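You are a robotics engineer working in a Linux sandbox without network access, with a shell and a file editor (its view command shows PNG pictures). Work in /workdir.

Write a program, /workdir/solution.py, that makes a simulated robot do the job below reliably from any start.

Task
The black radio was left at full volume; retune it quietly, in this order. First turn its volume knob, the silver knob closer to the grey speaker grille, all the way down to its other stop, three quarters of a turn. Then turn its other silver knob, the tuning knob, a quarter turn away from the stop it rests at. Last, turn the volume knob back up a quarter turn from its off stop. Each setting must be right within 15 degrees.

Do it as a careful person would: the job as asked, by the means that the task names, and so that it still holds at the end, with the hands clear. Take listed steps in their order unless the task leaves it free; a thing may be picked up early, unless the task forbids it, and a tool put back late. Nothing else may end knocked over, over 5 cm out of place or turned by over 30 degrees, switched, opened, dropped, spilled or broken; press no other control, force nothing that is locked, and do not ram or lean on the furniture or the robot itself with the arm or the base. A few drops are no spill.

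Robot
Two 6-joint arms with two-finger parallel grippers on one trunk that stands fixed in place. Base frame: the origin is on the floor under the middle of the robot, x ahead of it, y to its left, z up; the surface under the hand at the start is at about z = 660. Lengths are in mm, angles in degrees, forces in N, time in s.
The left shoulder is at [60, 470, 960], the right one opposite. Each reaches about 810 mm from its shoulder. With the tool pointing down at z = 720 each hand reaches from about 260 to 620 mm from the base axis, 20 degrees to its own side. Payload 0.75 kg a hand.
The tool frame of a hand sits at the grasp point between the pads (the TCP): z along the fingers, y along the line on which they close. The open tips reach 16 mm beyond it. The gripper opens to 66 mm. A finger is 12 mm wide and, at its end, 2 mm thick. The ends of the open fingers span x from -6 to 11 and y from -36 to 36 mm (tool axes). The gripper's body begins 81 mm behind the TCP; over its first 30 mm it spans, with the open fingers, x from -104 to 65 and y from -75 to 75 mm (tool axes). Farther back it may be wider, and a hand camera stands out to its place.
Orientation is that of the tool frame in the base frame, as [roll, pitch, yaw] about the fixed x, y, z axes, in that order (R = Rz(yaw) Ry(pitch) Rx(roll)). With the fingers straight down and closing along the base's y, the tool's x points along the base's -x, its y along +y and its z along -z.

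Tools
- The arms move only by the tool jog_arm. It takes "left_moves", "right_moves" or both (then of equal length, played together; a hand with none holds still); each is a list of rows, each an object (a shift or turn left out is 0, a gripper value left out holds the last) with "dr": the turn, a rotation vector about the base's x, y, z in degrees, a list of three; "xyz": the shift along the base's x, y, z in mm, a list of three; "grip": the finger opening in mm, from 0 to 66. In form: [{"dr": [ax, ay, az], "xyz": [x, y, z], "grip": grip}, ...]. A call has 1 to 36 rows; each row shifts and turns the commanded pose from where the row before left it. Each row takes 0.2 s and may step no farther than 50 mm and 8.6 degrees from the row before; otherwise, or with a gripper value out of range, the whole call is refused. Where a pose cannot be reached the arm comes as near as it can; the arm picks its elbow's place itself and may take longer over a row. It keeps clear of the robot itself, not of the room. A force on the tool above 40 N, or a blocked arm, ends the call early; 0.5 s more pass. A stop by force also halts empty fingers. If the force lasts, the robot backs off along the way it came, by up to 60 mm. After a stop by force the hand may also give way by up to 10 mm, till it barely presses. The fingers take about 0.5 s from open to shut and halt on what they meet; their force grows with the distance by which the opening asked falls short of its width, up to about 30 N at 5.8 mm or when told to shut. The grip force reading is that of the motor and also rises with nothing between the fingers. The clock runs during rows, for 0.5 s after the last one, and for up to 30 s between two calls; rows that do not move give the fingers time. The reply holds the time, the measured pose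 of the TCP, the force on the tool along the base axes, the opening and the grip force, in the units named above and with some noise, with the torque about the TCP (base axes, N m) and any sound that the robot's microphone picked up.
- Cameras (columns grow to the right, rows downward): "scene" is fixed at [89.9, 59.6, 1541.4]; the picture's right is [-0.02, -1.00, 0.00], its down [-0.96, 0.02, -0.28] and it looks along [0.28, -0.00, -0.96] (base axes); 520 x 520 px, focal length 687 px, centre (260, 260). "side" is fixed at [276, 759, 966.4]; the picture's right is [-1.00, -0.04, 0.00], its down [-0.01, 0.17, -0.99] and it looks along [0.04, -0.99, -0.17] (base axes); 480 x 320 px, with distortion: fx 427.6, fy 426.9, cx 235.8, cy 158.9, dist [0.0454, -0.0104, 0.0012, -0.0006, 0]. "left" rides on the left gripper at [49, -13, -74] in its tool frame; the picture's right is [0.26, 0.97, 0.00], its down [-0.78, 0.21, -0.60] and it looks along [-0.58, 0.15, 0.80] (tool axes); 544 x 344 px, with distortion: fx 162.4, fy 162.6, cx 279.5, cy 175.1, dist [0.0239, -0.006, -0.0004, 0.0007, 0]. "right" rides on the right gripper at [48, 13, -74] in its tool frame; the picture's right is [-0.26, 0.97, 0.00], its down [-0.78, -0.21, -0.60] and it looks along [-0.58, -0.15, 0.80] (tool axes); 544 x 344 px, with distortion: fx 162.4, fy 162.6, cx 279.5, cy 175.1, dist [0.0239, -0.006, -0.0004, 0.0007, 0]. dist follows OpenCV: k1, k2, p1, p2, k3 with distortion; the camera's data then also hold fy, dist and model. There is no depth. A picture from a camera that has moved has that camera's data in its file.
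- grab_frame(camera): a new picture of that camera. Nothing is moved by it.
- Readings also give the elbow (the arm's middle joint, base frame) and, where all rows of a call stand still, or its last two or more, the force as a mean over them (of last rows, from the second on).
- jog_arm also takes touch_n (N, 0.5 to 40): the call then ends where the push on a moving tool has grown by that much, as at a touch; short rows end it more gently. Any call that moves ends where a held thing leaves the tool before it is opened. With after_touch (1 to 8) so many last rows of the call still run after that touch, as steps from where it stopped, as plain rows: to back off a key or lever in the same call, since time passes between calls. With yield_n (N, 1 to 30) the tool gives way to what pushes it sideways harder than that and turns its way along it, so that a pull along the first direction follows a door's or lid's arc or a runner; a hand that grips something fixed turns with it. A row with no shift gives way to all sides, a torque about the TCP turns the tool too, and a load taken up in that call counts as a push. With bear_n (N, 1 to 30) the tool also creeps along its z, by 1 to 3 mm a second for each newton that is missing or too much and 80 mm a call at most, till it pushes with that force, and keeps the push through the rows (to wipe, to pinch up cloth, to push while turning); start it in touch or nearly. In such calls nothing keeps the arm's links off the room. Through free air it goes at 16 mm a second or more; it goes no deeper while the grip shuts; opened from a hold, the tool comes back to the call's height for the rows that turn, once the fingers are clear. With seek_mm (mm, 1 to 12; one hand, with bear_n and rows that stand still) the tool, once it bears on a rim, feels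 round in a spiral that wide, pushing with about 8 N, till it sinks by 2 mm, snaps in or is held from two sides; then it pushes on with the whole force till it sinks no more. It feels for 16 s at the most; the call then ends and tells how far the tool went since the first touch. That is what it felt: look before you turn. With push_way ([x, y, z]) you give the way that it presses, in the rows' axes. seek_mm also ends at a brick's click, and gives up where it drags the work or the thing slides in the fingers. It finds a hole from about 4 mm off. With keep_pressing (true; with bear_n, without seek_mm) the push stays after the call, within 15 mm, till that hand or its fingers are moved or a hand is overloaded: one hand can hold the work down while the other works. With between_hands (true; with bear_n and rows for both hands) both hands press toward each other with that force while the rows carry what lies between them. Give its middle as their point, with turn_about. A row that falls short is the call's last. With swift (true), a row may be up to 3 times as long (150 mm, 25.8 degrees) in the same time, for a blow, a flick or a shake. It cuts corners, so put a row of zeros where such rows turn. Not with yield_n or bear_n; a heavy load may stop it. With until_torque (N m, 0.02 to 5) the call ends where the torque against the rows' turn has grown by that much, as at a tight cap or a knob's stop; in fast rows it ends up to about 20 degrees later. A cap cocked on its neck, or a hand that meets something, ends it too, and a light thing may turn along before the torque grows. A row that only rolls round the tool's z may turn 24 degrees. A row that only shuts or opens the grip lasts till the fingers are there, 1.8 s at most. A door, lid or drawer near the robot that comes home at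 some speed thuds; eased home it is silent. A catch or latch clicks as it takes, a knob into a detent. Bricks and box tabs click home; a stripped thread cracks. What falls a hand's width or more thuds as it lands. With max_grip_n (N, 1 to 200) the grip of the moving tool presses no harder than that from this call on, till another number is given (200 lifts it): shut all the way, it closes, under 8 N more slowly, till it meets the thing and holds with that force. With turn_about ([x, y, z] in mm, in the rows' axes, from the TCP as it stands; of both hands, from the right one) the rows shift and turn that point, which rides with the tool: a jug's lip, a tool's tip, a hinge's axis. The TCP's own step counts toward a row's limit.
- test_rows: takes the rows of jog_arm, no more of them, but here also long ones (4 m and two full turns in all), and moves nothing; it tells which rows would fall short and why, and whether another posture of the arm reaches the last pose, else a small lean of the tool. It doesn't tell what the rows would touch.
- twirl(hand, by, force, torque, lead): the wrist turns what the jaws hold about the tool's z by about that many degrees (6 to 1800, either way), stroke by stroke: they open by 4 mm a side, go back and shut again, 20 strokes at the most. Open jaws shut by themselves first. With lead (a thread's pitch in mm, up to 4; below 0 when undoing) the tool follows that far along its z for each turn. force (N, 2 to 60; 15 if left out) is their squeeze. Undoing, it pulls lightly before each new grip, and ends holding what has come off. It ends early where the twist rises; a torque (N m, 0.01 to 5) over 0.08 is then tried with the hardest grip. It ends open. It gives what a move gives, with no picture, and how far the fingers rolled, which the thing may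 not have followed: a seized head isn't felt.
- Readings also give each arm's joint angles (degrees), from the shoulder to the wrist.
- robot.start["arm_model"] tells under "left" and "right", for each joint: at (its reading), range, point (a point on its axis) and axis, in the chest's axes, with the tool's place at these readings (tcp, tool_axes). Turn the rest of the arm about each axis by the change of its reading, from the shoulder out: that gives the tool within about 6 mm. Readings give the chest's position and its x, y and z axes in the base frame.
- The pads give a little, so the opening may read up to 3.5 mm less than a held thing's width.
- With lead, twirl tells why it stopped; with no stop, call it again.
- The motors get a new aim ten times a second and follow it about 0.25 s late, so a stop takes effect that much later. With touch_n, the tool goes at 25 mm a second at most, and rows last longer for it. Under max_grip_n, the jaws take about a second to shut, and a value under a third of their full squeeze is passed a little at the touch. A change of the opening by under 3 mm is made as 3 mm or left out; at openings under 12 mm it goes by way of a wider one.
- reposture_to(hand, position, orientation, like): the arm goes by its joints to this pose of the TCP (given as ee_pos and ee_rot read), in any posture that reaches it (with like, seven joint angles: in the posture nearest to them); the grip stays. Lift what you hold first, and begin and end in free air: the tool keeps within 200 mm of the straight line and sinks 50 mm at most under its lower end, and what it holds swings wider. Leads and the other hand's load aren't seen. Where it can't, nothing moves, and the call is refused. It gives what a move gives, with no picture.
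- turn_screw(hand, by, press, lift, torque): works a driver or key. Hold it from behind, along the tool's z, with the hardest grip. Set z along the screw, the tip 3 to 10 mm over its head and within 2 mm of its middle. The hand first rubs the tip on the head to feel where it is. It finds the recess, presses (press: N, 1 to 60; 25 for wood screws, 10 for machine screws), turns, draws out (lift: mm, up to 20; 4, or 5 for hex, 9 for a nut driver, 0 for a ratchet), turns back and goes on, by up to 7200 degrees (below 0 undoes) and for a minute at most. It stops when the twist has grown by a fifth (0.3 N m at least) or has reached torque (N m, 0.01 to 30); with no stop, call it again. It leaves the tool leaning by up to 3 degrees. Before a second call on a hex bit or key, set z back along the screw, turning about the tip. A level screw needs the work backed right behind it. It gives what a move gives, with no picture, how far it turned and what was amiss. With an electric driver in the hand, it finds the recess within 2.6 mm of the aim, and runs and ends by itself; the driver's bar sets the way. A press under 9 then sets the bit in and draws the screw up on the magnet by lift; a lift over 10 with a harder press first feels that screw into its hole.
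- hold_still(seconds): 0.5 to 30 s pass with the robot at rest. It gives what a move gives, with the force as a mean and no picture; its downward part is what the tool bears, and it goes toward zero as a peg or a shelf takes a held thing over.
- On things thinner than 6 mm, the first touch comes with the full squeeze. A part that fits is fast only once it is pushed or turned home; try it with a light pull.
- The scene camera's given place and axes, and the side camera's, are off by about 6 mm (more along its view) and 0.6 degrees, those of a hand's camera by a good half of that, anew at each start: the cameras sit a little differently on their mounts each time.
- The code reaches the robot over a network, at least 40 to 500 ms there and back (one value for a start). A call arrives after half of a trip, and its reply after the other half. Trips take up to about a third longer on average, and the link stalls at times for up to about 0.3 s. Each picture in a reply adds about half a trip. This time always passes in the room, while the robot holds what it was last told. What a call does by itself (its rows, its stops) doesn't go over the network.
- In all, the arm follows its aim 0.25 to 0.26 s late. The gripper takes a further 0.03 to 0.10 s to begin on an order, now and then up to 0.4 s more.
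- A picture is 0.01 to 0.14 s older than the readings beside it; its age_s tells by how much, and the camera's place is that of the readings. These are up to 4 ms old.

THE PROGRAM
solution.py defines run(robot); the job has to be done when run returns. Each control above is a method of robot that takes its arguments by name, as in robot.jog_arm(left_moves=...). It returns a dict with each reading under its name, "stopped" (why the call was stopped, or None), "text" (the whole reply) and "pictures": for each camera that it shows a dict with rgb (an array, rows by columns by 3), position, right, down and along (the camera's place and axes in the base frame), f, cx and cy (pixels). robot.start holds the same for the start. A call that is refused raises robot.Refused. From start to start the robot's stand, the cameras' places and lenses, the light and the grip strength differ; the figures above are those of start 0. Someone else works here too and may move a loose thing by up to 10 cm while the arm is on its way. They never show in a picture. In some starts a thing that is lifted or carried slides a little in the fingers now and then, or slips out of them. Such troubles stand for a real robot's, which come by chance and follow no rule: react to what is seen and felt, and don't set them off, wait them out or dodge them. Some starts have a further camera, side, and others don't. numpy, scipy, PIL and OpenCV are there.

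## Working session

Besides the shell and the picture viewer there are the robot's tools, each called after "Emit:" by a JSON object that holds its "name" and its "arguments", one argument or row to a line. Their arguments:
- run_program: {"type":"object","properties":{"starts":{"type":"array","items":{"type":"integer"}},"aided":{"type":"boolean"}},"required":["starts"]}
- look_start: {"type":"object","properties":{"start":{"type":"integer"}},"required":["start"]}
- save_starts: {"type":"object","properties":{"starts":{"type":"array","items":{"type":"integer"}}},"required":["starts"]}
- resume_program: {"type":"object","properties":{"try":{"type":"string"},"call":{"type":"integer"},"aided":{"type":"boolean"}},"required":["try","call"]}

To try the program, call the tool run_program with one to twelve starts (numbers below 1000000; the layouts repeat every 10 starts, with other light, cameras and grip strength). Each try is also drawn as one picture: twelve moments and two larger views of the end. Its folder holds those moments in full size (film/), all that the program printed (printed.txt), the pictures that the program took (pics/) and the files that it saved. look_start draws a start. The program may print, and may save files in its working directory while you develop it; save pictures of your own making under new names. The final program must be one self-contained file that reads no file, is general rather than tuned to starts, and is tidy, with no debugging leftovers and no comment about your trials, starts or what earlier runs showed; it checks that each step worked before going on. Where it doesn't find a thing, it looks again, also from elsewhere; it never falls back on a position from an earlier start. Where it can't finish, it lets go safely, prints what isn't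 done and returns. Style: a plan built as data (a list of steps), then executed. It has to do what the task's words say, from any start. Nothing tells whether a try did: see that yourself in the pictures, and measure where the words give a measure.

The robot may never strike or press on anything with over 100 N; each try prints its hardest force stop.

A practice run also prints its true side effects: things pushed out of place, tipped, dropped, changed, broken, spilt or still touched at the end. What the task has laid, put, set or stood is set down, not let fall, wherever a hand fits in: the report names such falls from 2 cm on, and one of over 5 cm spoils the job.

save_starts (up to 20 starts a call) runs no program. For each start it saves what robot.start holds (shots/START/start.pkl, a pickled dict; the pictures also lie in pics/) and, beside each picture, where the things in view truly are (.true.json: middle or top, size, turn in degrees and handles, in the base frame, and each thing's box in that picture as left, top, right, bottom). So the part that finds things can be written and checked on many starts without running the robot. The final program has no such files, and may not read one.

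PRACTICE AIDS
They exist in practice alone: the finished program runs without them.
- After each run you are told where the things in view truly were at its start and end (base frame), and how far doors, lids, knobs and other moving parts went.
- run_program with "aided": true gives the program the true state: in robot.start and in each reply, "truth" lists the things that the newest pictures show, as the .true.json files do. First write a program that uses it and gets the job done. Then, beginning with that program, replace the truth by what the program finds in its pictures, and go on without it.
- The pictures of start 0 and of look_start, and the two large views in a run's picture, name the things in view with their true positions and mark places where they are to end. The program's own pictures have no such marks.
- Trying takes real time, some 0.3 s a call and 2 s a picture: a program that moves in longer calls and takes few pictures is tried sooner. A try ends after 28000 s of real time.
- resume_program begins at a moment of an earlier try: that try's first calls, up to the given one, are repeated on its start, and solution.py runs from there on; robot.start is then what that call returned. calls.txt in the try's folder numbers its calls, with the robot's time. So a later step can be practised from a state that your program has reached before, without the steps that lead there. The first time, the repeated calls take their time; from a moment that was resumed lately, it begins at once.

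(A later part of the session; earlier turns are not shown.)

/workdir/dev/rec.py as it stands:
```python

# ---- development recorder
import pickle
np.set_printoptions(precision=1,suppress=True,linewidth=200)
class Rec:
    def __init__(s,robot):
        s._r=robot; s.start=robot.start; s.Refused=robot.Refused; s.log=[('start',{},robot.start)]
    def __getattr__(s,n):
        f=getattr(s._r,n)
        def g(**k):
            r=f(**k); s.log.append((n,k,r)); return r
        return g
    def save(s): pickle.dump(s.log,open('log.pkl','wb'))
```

Emit:
{"name": "run_program", "arguments": {
  "starts": [1040,2041,3042,4043,5044,6045,7046,8047,9048,10049,123457,777773]
}}

```text
start 1040: the program ran to its end; ended at 245 s after 190 calls; force stops 0; side effects: none; picture: runs/012_start1040/film.png
truly, at the start (base frame, mm): radio volume knob middle [461.0, 48.0, 716.0], turned to 270.0 degrees (shut 0.0, open 270.0); radio tuning knob middle [461.0, 1.0, 716.0], turned to 0.0 degrees (shut 0.0, open 270.0); radio middle [512.0, 100.0, 756.0], turned -90.0 degrees; dog towel middle [312.0, -322.0, 671.0], its own corners [[172.0, -221.0, 663.0], [170.0, -229.0, 669.0], [166.0, -235.0, 675.0], [185.0, -220.0, 680.0]], 26% lying open; lift table top middle [450.0, 0.0, 638.0], slid to -0.0 (shut 0.0, open 300.0); pin brush middle [566.0, -295.0, 678.0], turned -20.0 degrees
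truly, at the end (base frame, mm): radio volume knob middle [458.0, 48.0, 716.0], turned to 89.9 degrees (shut 0.0, open 270.0); radio tuning knob middle [458.0, 1.0, 716.0], turned to 90.1 degrees (shut 0.0, open 270.0); radio middle [509.0, 100.0, 756.0], turned -90.0 degrees; dog towel middle [312.0, -322.0, 671.0], its own corners [[172.0, -221.0, 663.0], [170.0, -229.0, 669.0], [166.0, -235.0, 675.0], [185.0, -220.0, 680.0]], 26% lying open; lift table top middle [450.0, 0.0, 638.0], slid to -0.0 (shut 0.0, open 300.0); pin brush middle [566.0, -295.0, 678.0], turned -20.0 degrees
truly, parts that move: radio volume knob turns from 0 (shut) to 270 (open) degrees: 270 at the start, -0 to 270 on the way, 89.9 at the end; radio tuning knob turns from 0 (shut) to 270 (open) degrees: 0 at the start, 0 to 90.2 on the way, 90.1 at the end; lift table top slides from 0 (shut) to 300 (open) mm: -0 at the start, -0 to -0 on the way, -0 at the end
Done: the radio is retuned and its volume is a quarter turn up.

start 2041: the program ran to its end; ended at 277 s after 185 calls; force stops 0; side effects: none; picture: runs/012_start2041/film.png
truly, at the start (base frame, mm): radio volume knob middle [511.0, 98.0, 716.0], turned to 270.0 degrees (shut 0.0, open 270.0); radio tuning knob middle [511.0, 51.0, 716.0], turned to 0.0 degrees (shut 0.0, open 270.0); radio middle [562.0, 150.0, 756.0], turned -90.0 degrees; dog towel middle [362.0, -272.0, 671.0], its own corners [[222.0, -171.0, 663.0], [220.0, -179.0, 669.0], [216.0, -185.0, 675.0], [235.0, -170.0, 680.0]], 26% lying open; lift table top middle [500.0, 50.0, 638.0], slid to -0.0 (shut 0.0, open 300.0); pin brush middle [616.0, -245.0, 678.0], turned -20.0 degrees
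truly, at the end (base frame, mm): radio volume knob middle [509.0, 98.0, 716.0], turned to 89.3 degrees (shut 0.0, open 270.0); radio tuning knob middle [508.0, 51.0, 716.0], turned to 89.9 degrees (shut 0.0, open 270.0); radio middle [560.0, 150.0, 756.0], turned -90.0 degrees; dog towel middle [362.0, -272.0, 671.0], its own corners [[222.0, -171.0, 663.0], [220.0, -179.0, 669.0], [216.0, -185.0, 675.0], [235.0, -170.0, 680.0]], 26% lying open; lift table top middle [500.0, 50.0, 638.0], slid to -0.0 (shut 0.0, open 300.0); pin brush middle [616.0, -245.0, 678.0], turned -20.0 degrees
truly, parts that move: radio volume knob turns from 0 (shut) to 270 (open) degrees: 270 at the start, -0 to 270 on the way, 89.3 at the end; radio tuning knob turns from 0 (shut) to 270 (open) degrees: 0 at the start, 0 to 89.9 on the way, 89.9 at the end; lift table top slides from 0 (shut) to 300 (open) mm: -0 at the start, -0 to -0 on the way, -0 at the end
Done: the radio is retuned and its volume is a quarter turn up.

start 3042: the program ran to its end; ended at 258 s after 170 calls; force stops 0; side effects: none; picture: runs/012_start3042/film.png
truly, at the start (base frame, mm): radio volume knob middle [511.0, 48.0, 716.0], turned to 270.0 degrees (shut 0.0, open 270.0); radio tuning knob middle [511.0, 1.0, 716.0], turned to 0.0 degrees (shut 0.0, open 270.0); radio middle [562.0, 100.0, 756.0], turned -90.0 degrees; dog towel middle [362.0, -322.0, 671.0], its own corners [[222.0, -220.0, 663.0], [220.0, -229.0, 669.0], [216.0, -235.0, 675.0], [235.0, -220.0, 680.0]], 26% lying open; lift table top middle [500.0, 0.0, 638.0], slid to -0.0 (shut 0.0, open 300.0); pin brush middle [616.0, -295.0, 678.0], turned -20.0 degrees
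truly, at the end (base frame, mm): radio volume knob middle [509.0, 48.0, 716.0], turned to 90.4 degrees (shut 0.0, open 270.0); radio tuning knob middle [509.0, 1.0, 716.0], turned to 90.1 degrees (shut 0.0, open 270.0); dog towel middle [362.0, -322.0, 671.0], its own corners [[222.0, -220.0, 663.0], [220.0, -229.0, 669.0], [216.0, -235.0, 675.0], [235.0, -220.0, 680.0]], 26% lying open; radio middle [560.0, 100.0, 756.0], turned -90.0 degrees; lift table top middle [500.0, 0.0, 638.0], slid to -0.0 (shut 0.0, open 300.0); pin brush middle [616.0, -295.0, 678.0], turned -20.0 degrees
truly, parts that move: radio volume knob turns from 0 (shut) to 270 (open) degrees: 270 at the start, -0 to 270 on the way, 90.4 at the end; radio tuning knob turns from 0 (shut) to 270 (open) degrees: 0 at the start, 0 to 90.5 on the way, 90.1 at the end; lift table top slides from 0 (shut) to 300 (open) mm: -0 at the start, -0 to -0 on the way, -0 at the end
Done: the radio is retuned and its volume is a quarter turn up.

start 4043: the program ran to its end; ended at 330 s after 204 calls; force stops 0; side effects: none; picture: runs/012_start4043/film.png
truly, at the start (base frame, mm): radio volume knob middle [461.0, 48.0, 716.0], turned to 270.0 degrees (shut 0.0, open 270.0); radio tuning knob middle [461.0, 1.0, 716.0], turned to 0.0 degrees (shut 0.0, open 270.0); radio middle [512.0, 100.0, 756.0], turned -90.0 degrees; lift table top middle [450.0, 0.0, 638.0], slid to -0.0 (shut 0.0, open 300.0); dog towel middle [312.0, -322.0, 671.0], its own corners [[172.0, -221.0, 663.0], [170.0, -229.0, 669.0], [166.0, -235.0, 675.0], [185.0, -220.0, 680.0]], 26% lying open; pin brush middle [566.0, -295.0, 678.0], turned -20.0 degrees
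truly, at the end (base frame, mm): radio volume knob middle [459.0, 47.0, 716.0], turned to 90.1 degrees (shut 0.0, open 270.0); radio tuning knob middle [459.0, 0.0, 716.0], turned to 90.1 degrees (shut 0.0, open 270.0); radio middle [510.0, 99.0, 756.0], turned -90.0 degrees; dog towel middle [312.0, -322.0, 671.0], its own corners [[172.0, -221.0, 663.0], [170.0, -229.0, 669.0], [166.0, -235.0, 675.0], [185.0, -220.0, 680.0]], 26% lying open; lift table top middle [450.0, 0.0, 638.0], slid to -0.0 (shut 0.0, open 300.0); pin brush middle [566.0, -295.0, 678.0], turned -20.0 degrees
truly, parts that move: radio volume knob turns from 0 (shut) to 270 (open) degrees: 270 at the start, -0 to 270 on the way, 90.1 at the end; radio tuning knob turns from 0 (shut) to 270 (open) degrees: 0 at the start, 0 to 90.2 on the way, 90.1 at the end; lift table top slides from 0 (shut) to 300 (open) mm: -0 at the start, -0 to -0 on the way, -0 at the end
Done: the radio is retuned and its volume is a quarter turn up.

start 5044: the program ran to its end; ended at 244 s after 187 calls; force stops 0; side effects: none; picture: runs/012_start5044/film.png
truly, at the start (base frame, mm): radio volume knob middle [511.0, 98.0, 716.0], turned to 270.0 degrees (shut 0.0, open 270.0); radio tuning knob middle [511.0, 51.0, 716.0], turned to 0.0 degrees (shut 0.0, open 270.0); radio middle [562.0, 150.0, 756.0], turned -90.0 degrees; dog towel middle [362.0, -272.0, 671.0], its own corners [[222.0, -171.0, 663.0], [220.0, -179.0, 669.0], [216.0, -185.0, 675.0], [235.0, -170.0, 680.0]], 26% lying open; lift table top middle [500.0, 50.0, 638.0], slid to -0.0 (shut 0.0, open 300.0); pin brush middle [616.0, -245.0, 678.0], turned -20.0 degrees
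truly, at the end (base frame, mm): radio volume knob middle [508.0, 99.0, 716.0], turned to 90.0 degrees (shut 0.0, open 270.0); radio tuning knob middle [507.0, 52.0, 716.0], turned to 90.1 degrees (shut 0.0, open 270.0); radio middle [560.0, 150.0, 756.0], turned -90.0 degrees; dog towel middle [362.0, -272.0, 671.0], its own corners [[222.0, -171.0, 663.0], [220.0, -179.0, 669.0], [216.0, -185.0, 675.0], [235.0, -170.0, 680.0]], 26% lying open; lift table top middle [500.0, 50.0, 638.0], slid to -0.0 (shut 0.0, open 300.0); pin brush middle [616.0, -245.0, 678.0], turned -20.0 degrees
truly, parts that move: radio volume knob turns from 0 (shut) to 270 (open) degrees: 270 at the start, -0 to 270 on the way, 90 at the end; radio tuning knob turns from 0 (shut) to 270 (open) degrees: 0 at the start, 0 to 90.3 on the way, 90.1 at the end; lift table top slides from 0 (shut) to 300 (open) mm: -0 at the start, -0 to -0 on the way, -0 at the end
Done: the radio is retuned and its volume is a quarter turn up.

start 6045: the program ran to its end; ended at 324 s after 211 calls; force stops 0; side effects: none; picture: runs/012_start6045/film.png
truly, at the start (base frame, mm): radio volume knob middle [511.0, 48.0, 716.0], turned to 270.0 degrees (shut 0.0, open 270.0); radio tuning knob middle [511.0, 1.0, 716.0], turned to 0.0 degrees (shut 0.0, open 270.0); dog towel middle [362.0, -322.0, 671.0], its own corners [[222.0, -221.0, 663.0], [220.0, -229.0, 669.0], [216.0, -235.0, 675.0], [235.0, -220.0, 680.0]], 26% lying open; radio middle [562.0, 100.0, 756.0], turned -90.0 degrees; pin brush middle [616.0, -295.0, 678.0], turned -20.0 degrees; lift table top middle [500.0, 0.0, 638.0], slid to -0.0 (shut 0.0, open 300.0)
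truly, at the end (base frame, mm): radio volume knob middle [508.0, 46.0, 716.0], turned to 90.7 degrees (shut 0.0, open 270.0); radio tuning knob middle [509.0, -1.0, 716.0], turned to 90.2 degrees (shut 0.0, open 270.0); dog towel middle [362.0, -322.0, 671.0], its own corners [[222.0, -221.0, 663.0], [220.0, -229.0, 669.0], [216.0, -235.0, 675.0], [235.0, -220.0, 680.0]], 26% lying open; radio middle [559.0, 99.0, 756.0], turned -89.0 degrees; lift table top middle [500.0, 0.0, 638.0], slid to -0.0 (shut 0.0, open 300.0); pin brush middle [616.0, -295.0, 678.0], turned -20.0 degrees
truly, parts that move: radio volume knob turns from 0 (shut) to 270 (open) degrees: 270 at the start, -0 to 270 on the way, 90.7 at the end; radio tuning knob turns from 0 (shut) to 270 (open) degrees: 0 at the start, 0 to 90.5 on the way, 90.2 at the end; lift table top slides from 0 (shut) to 300 (open) mm: -0 at the start, -0 to -0 on the way, -0 at the end
Done: the radio is retuned and its volume is a quarter turn up.

start 7046: the program ran to its end; ended at 288 s after 193 calls; force stops 0; side effects: none; picture: runs/012_start7046/film.png
truly, at the start (base frame, mm): radio volume knob middle [461.0, 48.0, 716.0], turned to 270.0 degrees (shut 0.0, open 270.0); radio tuning knob middle [461.0, 1.0, 716.0], turned to 0.0 degrees (shut 0.0, open 270.0); radio middle [512.0, 100.0, 756.0], turned -90.0 degrees; dog towel middle [312.0, -322.0, 671.0], its own corners [[172.0, -221.0, 663.0], [170.0, -229.0, 669.0], [166.0, -235.0, 675.0], [185.0, -220.0, 680.0]], 26% lying open; lift table top middle [450.0, 0.0, 638.0], slid to -0.0 (shut 0.0, open 300.0); pin brush middle [566.0, -295.0, 678.0], turned -20.0 degrees
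truly, at the end (base frame, mm): radio volume knob middle [458.0, 48.0, 716.0], turned to 90.4 degrees (shut 0.0, open 270.0); radio tuning knob middle [458.0, 1.0, 716.0], turned to 89.9 degrees (shut 0.0, open 270.0); radio middle [509.0, 100.0, 756.0], turned -90.0 degrees; dog towel middle [312.0, -322.0, 671.0], its own corners [[172.0, -221.0, 663.0], [170.0, -229.0, 669.0], [166.0, -235.0, 675.0], [185.0, -220.0, 680.0]], 26% lying open; lift table top middle [450.0, 0.0, 638.0], slid to -0.0 (shut 0.0, open 300.0); pin brush middle [566.0, -295.0, 678.0], turned -20.0 degrees
truly, parts that move: radio volume knob turns from 0 (shut) to 270 (open) degrees: 270 at the start, -0 to 270 on the way, 90.4 at the end; radio tuning knob turns from 0 (shut) to 270 (open) degrees: 0 at the start, 0 to 89.9 on the way, 89.9 at the end; lift table top slides from 0 (shut) to 300 (open) mm: -0 at the start, -0 to -0 on the way, -0 at the end
Done: the radio is retuned and its volume is a quarter turn up.

start 8047: the program ran to its end; ended at 283 s after 183 calls; force stops 0; side effects: none; picture: runs/012_start8047/film.png
truly, at the start (base frame, mm): radio volume knob middle [511.0, 98.0, 716.0], turned to 270.0 degrees (shut 0.0, open 270.0); radio tuning knob middle [511.0, 51.0, 716.0], turned to 0.0 degrees (shut 0.0, open 270.0); radio middle [562.0, 150.0, 756.0], turned -90.0 degrees; dog towel middle [362.0, -272.0, 671.0], its own corners [[222.0, -171.0, 663.0], [220.0, -179.0, 669.0], [216.0, -185.0, 675.0], [235.0, -170.0, 680.0]], 26% lying open; lift table top middle [500.0, 50.0, 638.0], slid to -0.0 (shut 0.0, open 300.0); pin brush middle [616.0, -245.0, 678.0], turned -20.0 degrees
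truly, at the end (base frame, mm): radio volume knob middle [508.0, 98.0, 716.0], turned to 90.4 degrees (shut 0.0, open 270.0); radio tuning knob middle [508.0, 51.0, 716.0], turned to 90.1 degrees (shut 0.0, open 270.0); radio middle [560.0, 150.0, 756.0], turned -90.0 degrees; dog towel middle [362.0, -272.0, 671.0], its own corners [[222.0, -171.0, 663.0], [220.0, -179.0, 669.0], [216.0, -185.0, 675.0], [235.0, -170.0, 680.0]], 26% lying open; lift table top middle [500.0, 50.0, 638.0], slid to -0.0 (shut 0.0, open 300.0); pin brush middle [616.0, -245.0, 678.0], turned -20.0 degrees
truly, parts that move: radio volume knob turns from 0 (shut) to 270 (open) degrees: 270 at the start, -0 to 270 on the way, 90.4 at the end; radio tuning knob turns from 0 (shut) to 270 (open) degrees: 0 at the start, 0 to 90.3 on the way, 90.1 at the end; lift table top slides from 0 (shut) to 300 (open) mm: -0 at the start, -0 to -0 on the way, -0 at the end
Done: the radio is retuned and its volume is a quarter turn up.

start 9048: the program ran to its end; ended at 276 s after 196 calls; force stops 0; side effects: none; picture: runs/012_start9048/film.png
truly, at the start (base frame, mm): radio volume knob middle [511.0, 48.0, 716.0], turned to 270.0 degrees (shut 0.0, open 270.0); radio tuning knob middle [511.0, 1.0, 716.0], turned to 0.0 degrees (shut 0.0, open 270.0); radio middle [562.0, 100.0, 756.0], turned -90.0 degrees; dog towel middle [362.0, -322.0, 671.0], its own corners [[222.0, -221.0, 663.0], [220.0, -229.0, 669.0], [216.0, -235.0, 675.0], [235.0, -220.0, 680.0]], 26% lying open; pin brush middle [616.0, -295.0, 678.0], turned -20.0 degrees; lift table top middle [500.0, 0.0, 638.0], slid to -0.0 (shut 0.0, open 300.0)
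truly, at the end (base frame, mm): radio volume knob middle [506.0, 48.0, 716.0], turned to 90.4 degrees (shut 0.0, open 270.0); radio tuning knob middle [506.0, 1.0, 716.0], turned to 89.8 degrees (shut 0.0, open 270.0); dog towel middle [362.0, -322.0, 671.0], its own corners [[222.0, -221.0, 663.0], [220.0, -229.0, 669.0], [216.0, -235.0, 675.0], [235.0, -220.0, 680.0]], 26% lying open; radio middle [558.0, 99.0, 756.0], turned -90.0 degrees; lift table top middle [500.0, 0.0, 638.0], slid to -0.0 (shut 0.0, open 300.0); pin brush middle [616.0, -295.0, 678.0], turned -20.0 degrees
truly, parts that move: radio volume knob turns from 0 (shut) to 270 (open) degrees: 270 at the start, -0 to 270 on the way, 90.4 at the end; radio tuning knob turns from 0 (shut) to 270 (open) degrees: 0 at the start, 0 to 89.8 on the way, 89.8 at the end; lift table top slides from 0 (shut) to 300 (open) mm: -0 at the start, -0 to -0 on the way, -0 at the end
read both knobs: the radio is not where it was seen last
Done: the radio is retuned and its volume is a quarter turn up.

start 10049: the program ran to its end; ended at 244 s after 181 calls; force stops 0; side effects: none; picture: runs/012_start10049/film.png
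truly, at the start (base frame, mm): radio volume knob middle [461.0, 48.0, 716.0], turned to 270.0 degrees (shut 0.0, open 270.0); radio tuning knob middle [461.0, 1.0, 716.0], turned to 0.0 degrees (shut 0.0, open 270.0); pin brush middle [566.0, -295.0, 678.0], turned -20.0 degrees; radio middle [512.0, 100.0, 756.0], turned -90.0 degrees; dog towel middle [312.0, -322.0, 671.0], its own corners [[172.0, -221.0, 663.0], [170.0, -229.0, 669.0], [166.0, -235.0, 675.0], [185.0, -220.0, 680.0]], 26% lying open; lift table top middle [450.0, 0.0, 638.0], slid to -0.0 (shut 0.0, open 300.0)
truly, at the end (base frame, mm): radio volume knob middle [457.0, 49.0, 716.0], turned to 90.4 degrees (shut 0.0, open 270.0); radio tuning knob middle [456.0, 2.0, 716.0], turned to 90.1 degrees (shut 0.0, open 270.0); radio middle [509.0, 101.0, 756.0], turned -91.0 degrees; dog towel middle [312.0, -322.0, 671.0], its own corners [[172.0, -221.0, 663.0], [170.0, -229.0, 669.0], [166.0, -235.0, 675.0], [185.0, -220.0, 680.0]], 26% lying open; lift table top middle [450.0, 0.0, 638.0], slid to -0.0 (shut 0.0, open 300.0); pin brush middle [566.0, -295.0, 678.0], turned -20.0 degrees
truly, parts that move: radio volume knob turns from 0 (shut) to 270 (open) degrees: 270 at the start, -0 to 270 on the way, 90.4 at the end; radio tuning knob turns from 0 (shut) to 270 (open) degrees: 0 at the start, 0 to 90.2 on the way, 90.1 at the end; lift table top slides from 0 (shut) to 300 (open) mm: -0 at the start, -0 to -0 on the way, -0 at the end
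Done: the radio is retuned and its volume is a quarter turn up.

start 123457: the program ran to its end; ended at 256 s after 192 calls; force stops 0; side effects: none; picture: runs/012_start123457/film.png
truly, at the start (base frame, mm): radio volume knob middle [511.0, 98.0, 716.0], turned to 270.0 degrees (shut 0.0, open 270.0); radio tuning knob middle [511.0, 51.0, 716.0], turned to 0.0 degrees (shut 0.0, open 270.0); radio middle [562.0, 150.0, 756.0], turned -90.0 degrees; dog towel middle [362.0, -272.0, 671.0], its own corners [[222.0, -171.0, 663.0], [220.0, -179.0, 669.0], [216.0, -185.0, 675.0], [235.0, -170.0, 680.0]], 26% lying open; lift table top middle [500.0, 50.0, 638.0], slid to -0.0 (shut 0.0, open 300.0); pin brush middle [616.0, -245.0, 678.0], turned -20.0 degrees
truly, at the end (base frame, mm): radio volume knob middle [507.0, 98.0, 716.0], turned to 89.6 degrees (shut 0.0, open 270.0); radio tuning knob middle [507.0, 52.0, 716.0], turned to 90.1 degrees (shut 0.0, open 270.0); radio middle [559.0, 150.0, 756.0], turned -90.0 degrees; dog towel middle [362.0, -272.0, 671.0], its own corners [[222.0, -171.0, 663.0], [220.0, -179.0, 669.0], [216.0, -185.0, 675.0], [235.0, -170.0, 680.0]], 26% lying open; lift table top middle [500.0, 50.0, 638.0], slid to -0.0 (shut 0.0, open 300.0); pin brush middle [616.0, -245.0, 678.0], turned -20.0 degrees
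truly, parts that move: radio volume knob turns from 0 (shut) to 270 (open) degrees: 270 at the start, -0 to 270 on the way, 89.6 at the end; radio tuning knob turns from 0 (shut) to 270 (open) degrees: 0 at the start, 0 to 90.4 on the way, 90.1 at the end; lift table top slides from 0 (shut) to 300 (open) mm: -0 at the start, -0 to -0 on the way, -0 at the end
Done: the radio is retuned and its volume is a quarter turn up.

start 777773: the program ran to its end; ended at 311 s after 191 calls; force stops 0; side effects: none; picture: runs/012_start777773/film.png
truly, at the start (base frame, mm): radio volume knob middle [461.0, 48.0, 716.0], turned to 270.0 degrees (shut 0.0, open 270.0); radio tuning knob middle [461.0, 1.0, 716.0], turned to 0.0 degrees (shut 0.0, open 270.0); radio middle [512.0, 100.0, 756.0], turned -90.0 degrees; lift table top middle [450.0, 0.0, 638.0], slid to -0.0 (shut 0.0, open 300.0); dog towel middle [312.0, -322.0, 671.0], its own corners [[172.0, -221.0, 663.0], [170.0, -229.0, 669.0], [166.0, -235.0, 675.0], [185.0, -220.0, 680.0]], 26% lying open; pin brush middle [566.0, -295.0, 678.0], turned -20.0 degrees
truly, at the end (base frame, mm): radio volume knob middle [457.0, 47.0, 716.0], turned to 90.0 degrees (shut 0.0, open 270.0); radio tuning knob middle [458.0, 0.0, 716.0], turned to 90.1 degrees (shut 0.0, open 270.0); radio middle [508.0, 99.0, 756.0], turned -90.0 degrees; dog towel middle [312.0, -322.0, 671.0], its own corners [[172.0, -221.0, 663.0], [170.0, -229.0, 669.0], [166.0, -235.0, 675.0], [185.0, -220.0, 680.0]], 26% lying open; lift table top middle [450.0, 0.0, 638.0], slid to -0.0 (shut 0.0, open 300.0); pin brush middle [566.0, -295.0, 678.0], turned -20.0 degrees
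truly, parts that move: radio volume knob turns from 0 (shut) to 270 (open) degrees: 270 at the start, -0 to 270 on the way, 90 at the end; radio tuning knob turns from 0 (shut) to 270 (open) degrees: 0 at the start, 0 to 90.3 on the way, 90.1 at the end; lift table top slides from 0 (shut) to 300 (open) mm: -0 at the start, -0 to -0 on the way, -0 at the end
Done: the radio is retuned and its volume is a quarter turn up.
```

```bash
cd /workdir/runs/012_start9048; ls pics | head -24; head -c 1500 calls.txt | cut -c1-160; cat pics/$(ls pics | grep json | sed -n 6p) | head -c 900
```

```text
000_left.json
000_left.png
000_right.json
000_right.png
000_scene.json
000_scene.png
000_side.json
000_side.png
006_left.json
006_left.png
009_left.json
009_left.png
012_left.json
012_left.png
017_left.json
017_left.png
019_left.json
019_left.png
023_left.json
023_left.png
025_left.json
025_left.png
027_left.json
027_left.png
1 0.9 s jog_arm
2 2.2 s jog_arm
3 4.5 s jog_arm
4 5.8 s jog_arm
5 6.0 s grab_frame
6 7.6 s jog_arm
7 10.2 s jog_arm
8 10.3 s grab_frame
9 13.5 s jog_arm
10 13.7 s grab_frame
11 16.2 s jog_arm
12 17.1 s jog_arm
13 19.7 s jog_arm
14 19.9 s grab_frame
15 23.2 s jog_arm
16 23.4 s grab_frame
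17 24.9 s jog_arm
18 26.4 s jog_arm
19 26.6 s grab_frame
20 28.0 s jog_arm
21 28.2 s grab_frame
22 29.8 s jog_arm
23 30.0 s grab_frame
24 32.9 s jog_arm
25 34.6 s jog_arm
26 36.1 s jog_arm
27 36.3 s grab_frame
28 38.6 s jog_arm
29 39.9 s jog_arm
30 40.1 s grab_frame
31 42.0 s jog_arm
32 43.4 s jog_arm
33 44.7 s jog_arm
34 44.9 s grab_frame
35 47.2 s jog_arm
36 48.5 s jog_arm
37 48.7 s grab_frame
38 50.7 s jog_arm
39 52.8 s jog_arm
40 53.7 s jog_arm
41 55.8 s jog_arm
42 57.1 s jog_arm
43 58.4 s jog_arm
44 58.6 s grab_frame
45 60.6 s jog_arm
46 63.2 s jog_arm
47 64.3 s jog_arm
48 66.4 s jog_arm
49 67.7 s jog_arm
50 69.0 s jog_arm
51 70.4 s jog_arm
52 70.5 s grab_frame
53 72.6 s jog_arm
54 74.7 s jog_arm
55 75.8 s jog_arm
56 78.1 s jog_arm
57 79.4 s jog_arm
58 80.7 s jog_arm
59 80.9 s grab_frame
60 83.1 s jog_arm
61 85.7 s jog_arm
62 86.8 s jog_arm
63 88.9 s jog_arm
64 90.2 s jog_arm
65 91.5 s jog_arm
66 92.8 s jog_arm
67 93.0 s grab_frame
68 95.0 s jog_arm
69 97.7 s jog_arm
70 98.8 s jog_arm
71 100.8 s jog_arm
72 102.3 s jog_arm
73 103.5 s jog_arm
74 104.9 s jog_arm
75 105.0 s grab_frame
76 107.6 s jog_arm
77 109.7 s jog_arm
78 110.8 s jog_arm
79 112.7 s jog_arm
80 114.0 s jog_arm
81 115.3 s jog
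{"position": [252.9, 30.4, 919.9], "right": [-0.1613, 0.9688, -0.1877], "down": [0.0734, 0.2014, 0.9767], "along": [0.9841, 0.1438, -0.1036], "f": 162.4, "cx": 279.5, "cy": 175.1, "fy": 162.6, "dist": [0.0239, -0.006, -0.0004, 0.0007, 0], "model": "radial", "age_s": 0.027}
```

Emit:
{"name": "save_starts", "arguments": {
  "starts": [9048]
}}

```text
shots/9048: start.pkl, pics/000_scene.true.json, pics/000_right.true.json, pics/000_left.true.json, pics/000_side.true.json
```

```bash
cd /workdir && ls && cmp solution.py dev/final_1.py && echo same && cat build.sh && cat solution.py | sed -n 1,400p
```

```text
build.sh
dev
pics
runs
shots
solution.py
src
start0
same
cd /workdir
if [ "$1" = dev ]; then cat src/a_head.py src/b_vision.py src/c_arm.py src/d_job.py dev/rec.py dev/e2.py > solution.py
else cat src/a_head.py src/b_vision.py src/c_arm.py src/d_job.py > solution.py; fi
python3 -c "import solution"
"""Retune the radio: volume down to its stop, tuning a quarter turn, volume up a quarter turn.

The knobs sit too low for a level hand, so the hand comes in tilted, pinches a knob lightly
with its fingertips and turns it in short strokes of the last wrist joint.  The hand's camera
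keeps track of the radio's front between strokes, and each setting is read off the knob's
pointer before the next step begins.

Lengths are in mm and angles in degrees.  The radio's frame has its origin in the middle of the
volume knob's face, x into the radio, y to the left and z up.  A pointer's angle counts
clockwise from twelve o'clock.
"""
from collections import namedtuple

import cv2
import numpy as np
from scipy.spatial.transform import Rotation

# The radio's front.
GRILLE = np.array([[13.3, 32.8, -27.5], [13.3, 164.2, -27.5],
                   [13.3, 164.2, 81.4], [13.3, 32.8, 81.4]])
KNOBS = {"volume": np.zeros(3), "tuning": np.array([0.0, -46.8, 0.0])}
KNOB_RADIUS = 13.0
KNOB_HEIGHT = 56.0                  # of the knobs' axes over the table
POINTER_RADII = np.arange(6.0, 11.6, 0.5)
POINTER_PROUD = 2.5                 # how far a pointer stands before its knob's rim

# A fingertip in the tool frame: the corners of its end, and the ways its two edges run back.
TIP_NEAR, TIP_FAR = np.array([9.05, 0.15, 17.3]), np.array([0.15, 0.1, 17.3])
OUTER_EDGE, INNER_EDGE = np.array([7.05, 21.5, -40.0]), np.array([-6.5, 0.0, -40.0])

SIDE = {"left": 1.0, "right": -1.0}
Pose = namedtuple("Pose", "p R")


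class Trouble(Exception):
    """A step could not be done."""


def rotation(vector):
    return Rotation.from_rotvec(np.asarray(vector, float), degrees=True).as_matrix()


def rotation_vector(matrix):
    return Rotation.from_matrix(matrix).as_rotvec(degrees=True)


def wrap(angle):
    return (angle + 180.0) % 360.0 - 180.0


def place(pose, points):
    """Points given in the frame `pose`, in the frame that `pose` is given in."""
    return np.asarray(points, float) @ pose.R.T + pose.p


def tool_axes(tilt, lean=0.0, roll=0.0):
    """Fingers that point along x, dipped by `tilt`, swung about x by `lean`, then rolled."""
    return (rotation([lean, 0, 0]) @ rotation([0, tilt - 90, 0])
            @ np.diag([-1.0, 1.0, -1.0]) @ rotation([0, 0, roll]))


def pose_at(position, tilt=90.0):
    return Pose(np.array(position, float), tool_axes(tilt))


def grid(*axes):
    return np.stack(np.meshgrid(*axes, indexing="ij"), -1).reshape(-1, len(axes))


# ---------------------------------------------------------------------------------- seeing

class View:
    """One picture with its camera.  For a hand's camera, `tool` is the hand's pose."""

    def __init__(self, picture, tool=None, opening=None, mount=np.zeros(3)):
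        self.rgb = picture["rgb"].astype(np.float32)
        self.axes = np.array([picture["right"], picture["down"], picture["along"]], float)
        self.position = np.array(picture["position"], float)
        self.focal = np.array([picture["f"], picture.get("fy", picture["f"])], float)
        self.centre = np.array([picture["cx"], picture["cy"]], float)
        self.dist = np.array(picture.get("dist", np.zeros(5)), float)
        self.smooth = cv2.GaussianBlur(self.rgb, (0, 0), 0.7)
        root = np.sqrt(self.smooth + 4)
        self.slope = [cv2.Sobel(root, -1, 1, 0) / 8, cv2.Sobel(root, -1, 0, 1) / 8]
        self.tool, self.opening = tool, opening
        self.free = np.zeros(self.rgb.shape[:2], np.uint8)
        self.free[2:-2, 2:-2] = 1
        if tool is not None:
            self.position = self.position + tool.R @ mount
            self._hide_fingers()

    def _hide_fingers(self):
        rows, columns = self.free.shape
        hidden = np.zeros_like(self.free)
        for side in (-1, 1):
            near, far, outer, inner = fingertip(side, self.opening)
            outline = self.project(place(self.tool, [
                far + 2.1 * inner, far, near, near + 0.8 * outer,
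                near + 0.8 * outer + [10, side * 70, 0]]))
            below = [[outline[-1, 0] + side * columns, 2 * rows], [outline[0, 0], 2 * rows]]
            cv2.fillPoly(hidden, [np.round(np.vstack([outline, below])).astype(np.int32)], 1)
        self.free[cv2.dilate(hidden, np.ones((5, 5), np.uint8)) > 0] = 0

    def project(self, points):
        q = (np.asarray(points) - self.position) @ self.axes.T
        depth = np.maximum(q[..., 2], 1e-3)
        x, y = np.clip(q[..., 0] / depth, -2.5, 2.5), np.clip(q[..., 1] / depth, -2.5, 2.5)
        k1, k2, p1, p2, k3 = self.dist
        r = x * x + y * y
        gain = 1 + r * (k1 + r * (k2 + r * k3))
        bent = np.stack([x * gain + 2 * p1 * x * y + p2 * (r + 2 * x * x),
                         y * gain + 2 * p2 * x * y + p1 * (r + 2 * y * y)], -1)
        return bent * self.focal + self.centre

    def straighten(self, pixels):
        """Pixels as points of an ideal camera with focal length 1."""
        flat = (np.asarray(pixels, float) - self.centre) / self.focal
        return cv2.undistortPoints(flat[:, None], np.eye(3), self.dist)[:, 0]

    @staticmethod
    def sample(image, pixels, mode=cv2.INTER_LINEAR):
        flat = pixels.reshape(-1, pixels.shape[-2], 2).astype(np.float32)
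        values = cv2.remap(image, flat, None, mode)
        return values.reshape(pixels.shape[:-1] + image.shape[2:])

    def shows(self, pixels):
        return self.sample(self.free, pixels, cv2.INTER_NEAREST) > 0

    def normals(self, points, inward):
        """Pixels of edge points (each with its tangent's end), and the edges' unit normals."""
        pixels = self.project(points[0])
        along = self.project(points[1]) - pixels
        along /= np.linalg.norm(along, axis=1)[:, None] + 1e-9
        normals = np.stack([-along[:, 1], along[:, 0]], 1)
        if inward is not None:
            normals *= np.sign(((self.project(inward) - pixels) * normals).sum(1))[:, None]
        return pixels, normals

    def across(self, pixels, normals):
        """How fast each colour changes along the normals."""
        return sum(self.sample(self.slope[i], pixels) * normals[..., i, None] for i in (0, 1))


def fingertip(side, opening):
    flip, out = np.array([1, side, 1]), np.array([0, side * opening / 2, 0])
    return TIP_NEAR * flip + out, TIP_FAR * flip + out, OUTER_EDGE * flip, INNER_EDGE * flip


def segment(start, end, count):
    """Points along a straight edge, and the ends of their tangents."""
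    share = (np.arange(count)[:, None] + 0.5) / count
    return np.stack([start + share * (end - start), start + (share + 0.01) * (end - start)])


def find_mount(views):
    """How far a hand's camera sits from its stated place, told by where the fingertips show."""
    mount = np.zeros(3)
    for span, step in ((12.0, 1.0), (1.0, 0.2)):
        tried = mount + grid(*[np.arange(-span, span + step / 2, step)] * 3)
        score = np.zeros(len(tried))
        for view in views:
            parts = []
            for side in (-1, 1):
                near, far, outer, inner = fingertip(side, view.opening)
                parts += [segment(near + 0.5 * outer, near, 14), segment(near, far, 8),
                          segment(far, far + 0.25 * inner, 8)]
            edge = np.concatenate(parts, 1)
            _, normals = view.normals(place(view.tool, edge - mount), None)
            pixels = view.project(place(view.tool, edge[0] - tried[:, None]))
            score += np.sqrt(np.linalg.norm(view.across(pixels, normals), axis=2)).mean(1)
        mount = tried[score.argmax()]
    return mount


def on_face(knob, radius, angle):
    angle = np.radians(angle)
    radius, angle = np.broadcast_arrays(radius, angle)
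    return KNOBS[knob] + np.stack([0 * angle, -radius * np.sin(angle), radius * np.cos(angle)], -1)


def front_edges():
    """Edge points of the radio's front: the points, a point inside each, and whose they are."""
    points = [segment(GRILLE[i], GRILLE[(i + 1) % 4], 24) for i in range(4)]
    inside, owner = [np.tile(GRILLE.mean(0), (96, 1))], ["grille"] * 96
    around = np.arange(0.0, 360.0, 10.0)
    for knob, middle in KNOBS.items():
        points.append(np.stack([on_face(knob, KNOB_RADIUS, around + d) for d in (0.0, 0.5)]))
        inside.append(np.tile(middle, (len(around), 1)))
        owner += [knob] * len(around)
    return np.concatenate(points, 1), np.concatenate(inside), np.array(owner)


EDGES, INSIDE, OWNER = front_edges()
PARTS = ["grille", *KNOBS]


def edge_strength(view, pixels, normals):
    """The grille is brighter than the case; a knob's face is brighter or mirrors the blue table."""
    change = view.across(pixels, normals)
    bluer = 0.7 * (change[..., 2] - change[..., 0]) * (OWNER != "grille")
    return np.maximum(np.maximum(change.mean(-1), bluer), 0) * view.shows(pixels)


def nudge(pose, change):
    return Pose(pose.p + change[:3], rotation(change[3:]) @ pose.R)


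Fit = namedtuple("Fit", "pose spread seen matched")


def fit_front(view, guess, spread):
    """Lay the front's edges on a picture, given a guess of its pose with covariance `spread`.

    `seen` and `matched` give, for the grille, each knob and all of them, the share of the outline
    that is in view and the share of that which lies on an edge of the picture.
    """
    trust = np.linalg.inv(spread)
    reach = np.clip(3 * np.sqrt(np.diag(spread)[:3]), 3, 18)
    shifts = grid(*[np.linspace(-r, r, n) for r, n in zip(reach, (9, 25, 25))])
    _, normals = view.normals(place(guess, EDGES), place(guess, INSIDE))
    pixels = view.project(place(guess, EDGES[0]) + shifts[:, None])
    score = np.sqrt(edge_strength(view, pixels, normals)).sum(1)
    change = np.r_[shifts[(score - ((shifts / reach) ** 2).sum(1) * 3).argmax()], 0, 0, 0]

    for width in (4.0, 3.0, 2.0, 1.5, 1.5, 1.5):
        pose = nudge(guess, change)
        pixels, normals = view.normals(place(pose, EDGES), place(pose, INSIDE))
        offsets = np.arange(-width - 1, width + 1.01, 0.25)
        line = pixels + offsets[:, None, None] * normals
        strength = edge_strength(view, line, normals)
        peak = (strength * np.exp(-0.5 * (offsets[:, None] / (1.5 * width)) ** 2)).argmax(0)
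        top = strength[peak, np.arange(len(peak))]
        around = np.abs(offsets[:, None] - offsets[peak]) <= 1.0
        mass = np.maximum(strength - 0.6 * top, 0) * around + 1e-9 * around
        miss = (mass * offsets[:, None]).sum(0) / mass.sum(0)
        seen = view.shows(line[np.abs(offsets) <= 1.5]).all(0)
        weight = (seen * np.clip(top / 0.4, 0, 1) ** 2 / (1 + (miss / (0.4 * width)) ** 2)
                  * np.where(OWNER == "grille", 1.5, 0.8))
        slopes = np.stack([((view.project(place(nudge(pose, 0.01 * e), EDGES[0])) - pixels)
                            * normals).sum(1) / 0.01 for e in np.eye(6)], 1)
        information = slopes.T @ (weight[:, None] * slopes) + trust
        change = change + np.linalg.solve(information, slopes.T @ (weight * miss) - trust @ change)

    hit = seen & (top > 0.12) & (np.abs(miss) < 1.1)
    parts = {name: OWNER == name for name in PARTS}
    parts["all"] = np.ones(len(OWNER), bool)
    return Fit(nudge(guess, change), np.linalg.inv(information),
               {name: seen[own].mean() for name, own in parts.items()},
               {name: hit[own].sum() / max(seen[own].sum(), 1) for name, own in parts.items()})


def uncertainty(shift, turn):
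    return np.diag([shift ** 2] * 3 + [turn ** 2] * 3).astype(float)


def pale_quadrangles(view):
    """Corners of the pale, four-sided patches in a picture."""
    pale = cv2.GaussianBlur(view.rgb.min(2), (0, 0), 1.0)
    found = []
    for level in np.geomspace(25, 220, 14):
        patches = cv2.morphologyEx((pale > level).astype(np.uint8) & view.free,
                                   cv2.MORPH_OPEN, np.ones((3, 3), np.uint8))
        for outline in cv2.findContours(patches, cv2.RETR_LIST, cv2.CHAIN_APPROX_NONE)[0]:
            area = cv2.contourArea(outline)
            if not 300 < area < 40000:
                continue
            hull = cv2.convexHull(outline)
            corners = cv2.approxPolyDP(hull, 0.035 * cv2.arcLength(hull, True), True)
            if len(corners) == 4 and 0.85 < area / cv2.contourArea(corners) < 1.25:
                corners = corners[:, 0].astype(float)
                if not any(np.abs(np.sort(corners, 0) - np.sort(c, 0)).max() < 3 for c in found):
                    found.append(corners)
    return found


def stands_upright(pose, view):
    facing = (pose.p - view.position) @ pose.R[:, 0] > 0
    return facing and pose.R[2, 2] > np.cos(np.radians(16)) and pose.R[0, 0] > 0.5


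def find_front(view):
    """The radio's front in a picture, with no guess to go by; None if it doesn't show."""
    best, best_score = None, 0.0
    for corners in pale_quadrangles(view):
        flat = view.straighten(corners)
        for order in [np.roll(np.arange(4)[::way], k) for way in (1, -1) for k in range(4)]:
            _, turns, shifts, errors = cv2.solvePnPGeneric(GRILLE, flat[order], np.eye(3), None,
                                                           flags=cv2.SOLVEPNP_IPPE)
            for turn, shift, error in zip(turns, shifts, np.ravel(errors)):
                if not error * view.focal[0] < 3.0:
                    continue
                guess = Pose(view.position + view.axes.T @ shift[:, 0],
                             view.axes.T @ cv2.Rodrigues(turn)[0])
                if not (stands_upright(guess, view) and np.linalg.norm(guess.p[:2]) < 900):
                    continue
                fit = fit_front(view, guess, uncertainty(6, 6))
                fit = fit_front(view, fit.pose, uncertainty(4, 4))
                shares = [fit.seen[name] * fit.matched[name] for name in PARTS]
                if (stands_upright(fit.pose, view) and shares[0] > 0.7 and min(shares[1:]) > 0.4
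                        and sum(shares) > best_score):
                    best, best_score = fit, sum(shares)
    return best


def pointer_scores(view, radio, knob):
    """How much each whole degree of a knob's face looks like the white pointer."""
    angles = np.arange(360.0)[:, None]
    white = np.sqrt(view.smooth[..., :2].mean(2) + 4)
    middle = on_face(knob, POINTER_RADII, angles) - [POINTER_PROUD, 0, 0]
    sideways = on_face(knob, 1.0, angles + 90) - KNOBS[knob]
    pixels = [view.project(place(radio, middle + d * sideways)) for d in (-2.8, -0.6, 0.6, 2.8)]
    left, a, b, right = (view.sample(white, p) for p in pixels)
    ridge = (a + b) / 2 - np.maximum(left, right)
    ridge = np.sort(ridge * np.all([view.shows(p) for p in pixels], 0), 1)
    return ridge[:, 1:-3].mean(1)


def read_pointer(view, radio, knob):
    """The angle of a knob's pointer; None unless it stands out clearly."""
    scores = pointer_scores(view, radio, knob)
    best = scores.argmax()
    apart = wrap(np.arange(360.0) - best)
    if scores[best] < max(0.8, 3 * scores[np.abs(apart) > 20].max()):
        return None
    return best + np.average(apart, weights=np.maximum(scores - scores[best] / 2, 0))


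# ---------------------------------------------------------------------------------- moving

JOINTS = [0, 1, 3, 4, 5, 6]                             # the model's third joint is fixed
SLACK = np.array([0.06, 0.90, 0.25, 0.00, 0.10, 0.00])  # half of each joint's friction band


class Arm:
    """One arm: its kinematics, and moves that allow for the friction in its joints."""

    def __init__(self, robot, hand):
        self.robot, self.hand, self.side = robot, hand, SIDE[hand]
        start, model = robot.start, robot.start["arm_model"][hand]
        chest = Pose(np.array(start["chest position"]), np.array(start["chest axes"]).T)
        self.zero = np.array(model["at"])[JOINTS]
        self.limits = np.array(model["range"])[JOINTS]
        self.points = place(chest, np.array(model["point"])[JOINTS])
        self.axes = np.array(model["axis"])[JOINTS] @ chest.R.T
        self.axes /= np.linalg.norm(self.axes, axis=1)[:, None]
        self.home = Pose(place(chest, model["tcp"]),
                         Rotation.from_matrix(chest.R @ np.array(model["tool_axes"]).T).as_matrix())
        self.lag = np.zeros(6)          # how far each joint's command is ahead within its band
        self.mount = np.zeros(3)
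        self._read(start)
        self.command = self.pose
        camera = View(start["pictures"][hand])
        self.from_camera = Pose(camera.axes @ (self.pose.p - camera.position),
                                camera.axes @ self.pose.R)
        self.samples = [self._view(start["pictures"][hand], self.mount)]

    def forward(self, joints):
        """The tool's pose, and how it changes per degree of each joint."""
        R, p, points, axes = np.eye(3), np.zeros(3), [], []
        for point, axis, turn in zip(self.points, self.axes,
                                     rotation(self.axes * (joints - self.zero)[:, None])):
            points.append(R @ point + p)
            axes.append(R @ axis)
            R, p = R @ turn, R @ (point - turn @ point) + p
        tool = Pose(R @ self.home.p + p, R @ self.home.R)
        return tool, np.hstack([np.radians(np.cross(axes, tool.p - points)), axes]).T

    def inverse(self, goal, joints):
        """Joint angles for a pose, starting from `joints`; None if there are none."""
        for _ in range(40):
            tool, slopes = self.forward(joints)
            miss = np.r_[goal.p - tool.p, rotation_vector(goal.R @ tool.R.T)]
            if np.abs(miss).max() < 0.005:
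                return joints
            step = np.linalg.solve(slopes.T @ slopes + 1e-4 * np.eye(6), slopes.T @ miss)
            joints = joints + step * min(1.0, 20.0 / np.abs(step).max())
        return None

    def _read(self, reply):
        name = self.hand + "_"
        self.pose = Pose(np.array(reply[name + "ee_pos"], float),
                         Rotation.from_euler("xyz", reply[name + "ee_rot"], degrees=True).as_matrix())
        self.opening = reply[name + "gripper_width"]
        coarse = np.array(reply[name + "joint angles"], float)[JOINTS]
        fine = self.inverse(self.pose, coarse)
        self.joints = fine if fine is not None and np.abs(fine - coarse).max() < 1 else coarse

    def jog(self, rows, turned=np.zeros(6), **options):
        """Play rows, which turn the joints' commands by `turned`; False if they fell short."""
        before = self.joints
        reply = self.robot.jog_arm(**{self.hand + "_moves": rows}, **options)
        self._read(reply)
        self.lag = np.clip(self.lag + turned - (self.joints - before), -SLACK, SLACK)
        if reply["stopped"] or "out of reach" in reply["text"]:
            self.command = self.forward(self.joints + self.lag)[0]
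            return False
        for row in rows:
            self.command = Pose(self.command.p + row.get("xyz", 0.0),
                                rotation(row.get("dr", np.zeros(3))) @ self.command.R)
        return True
```

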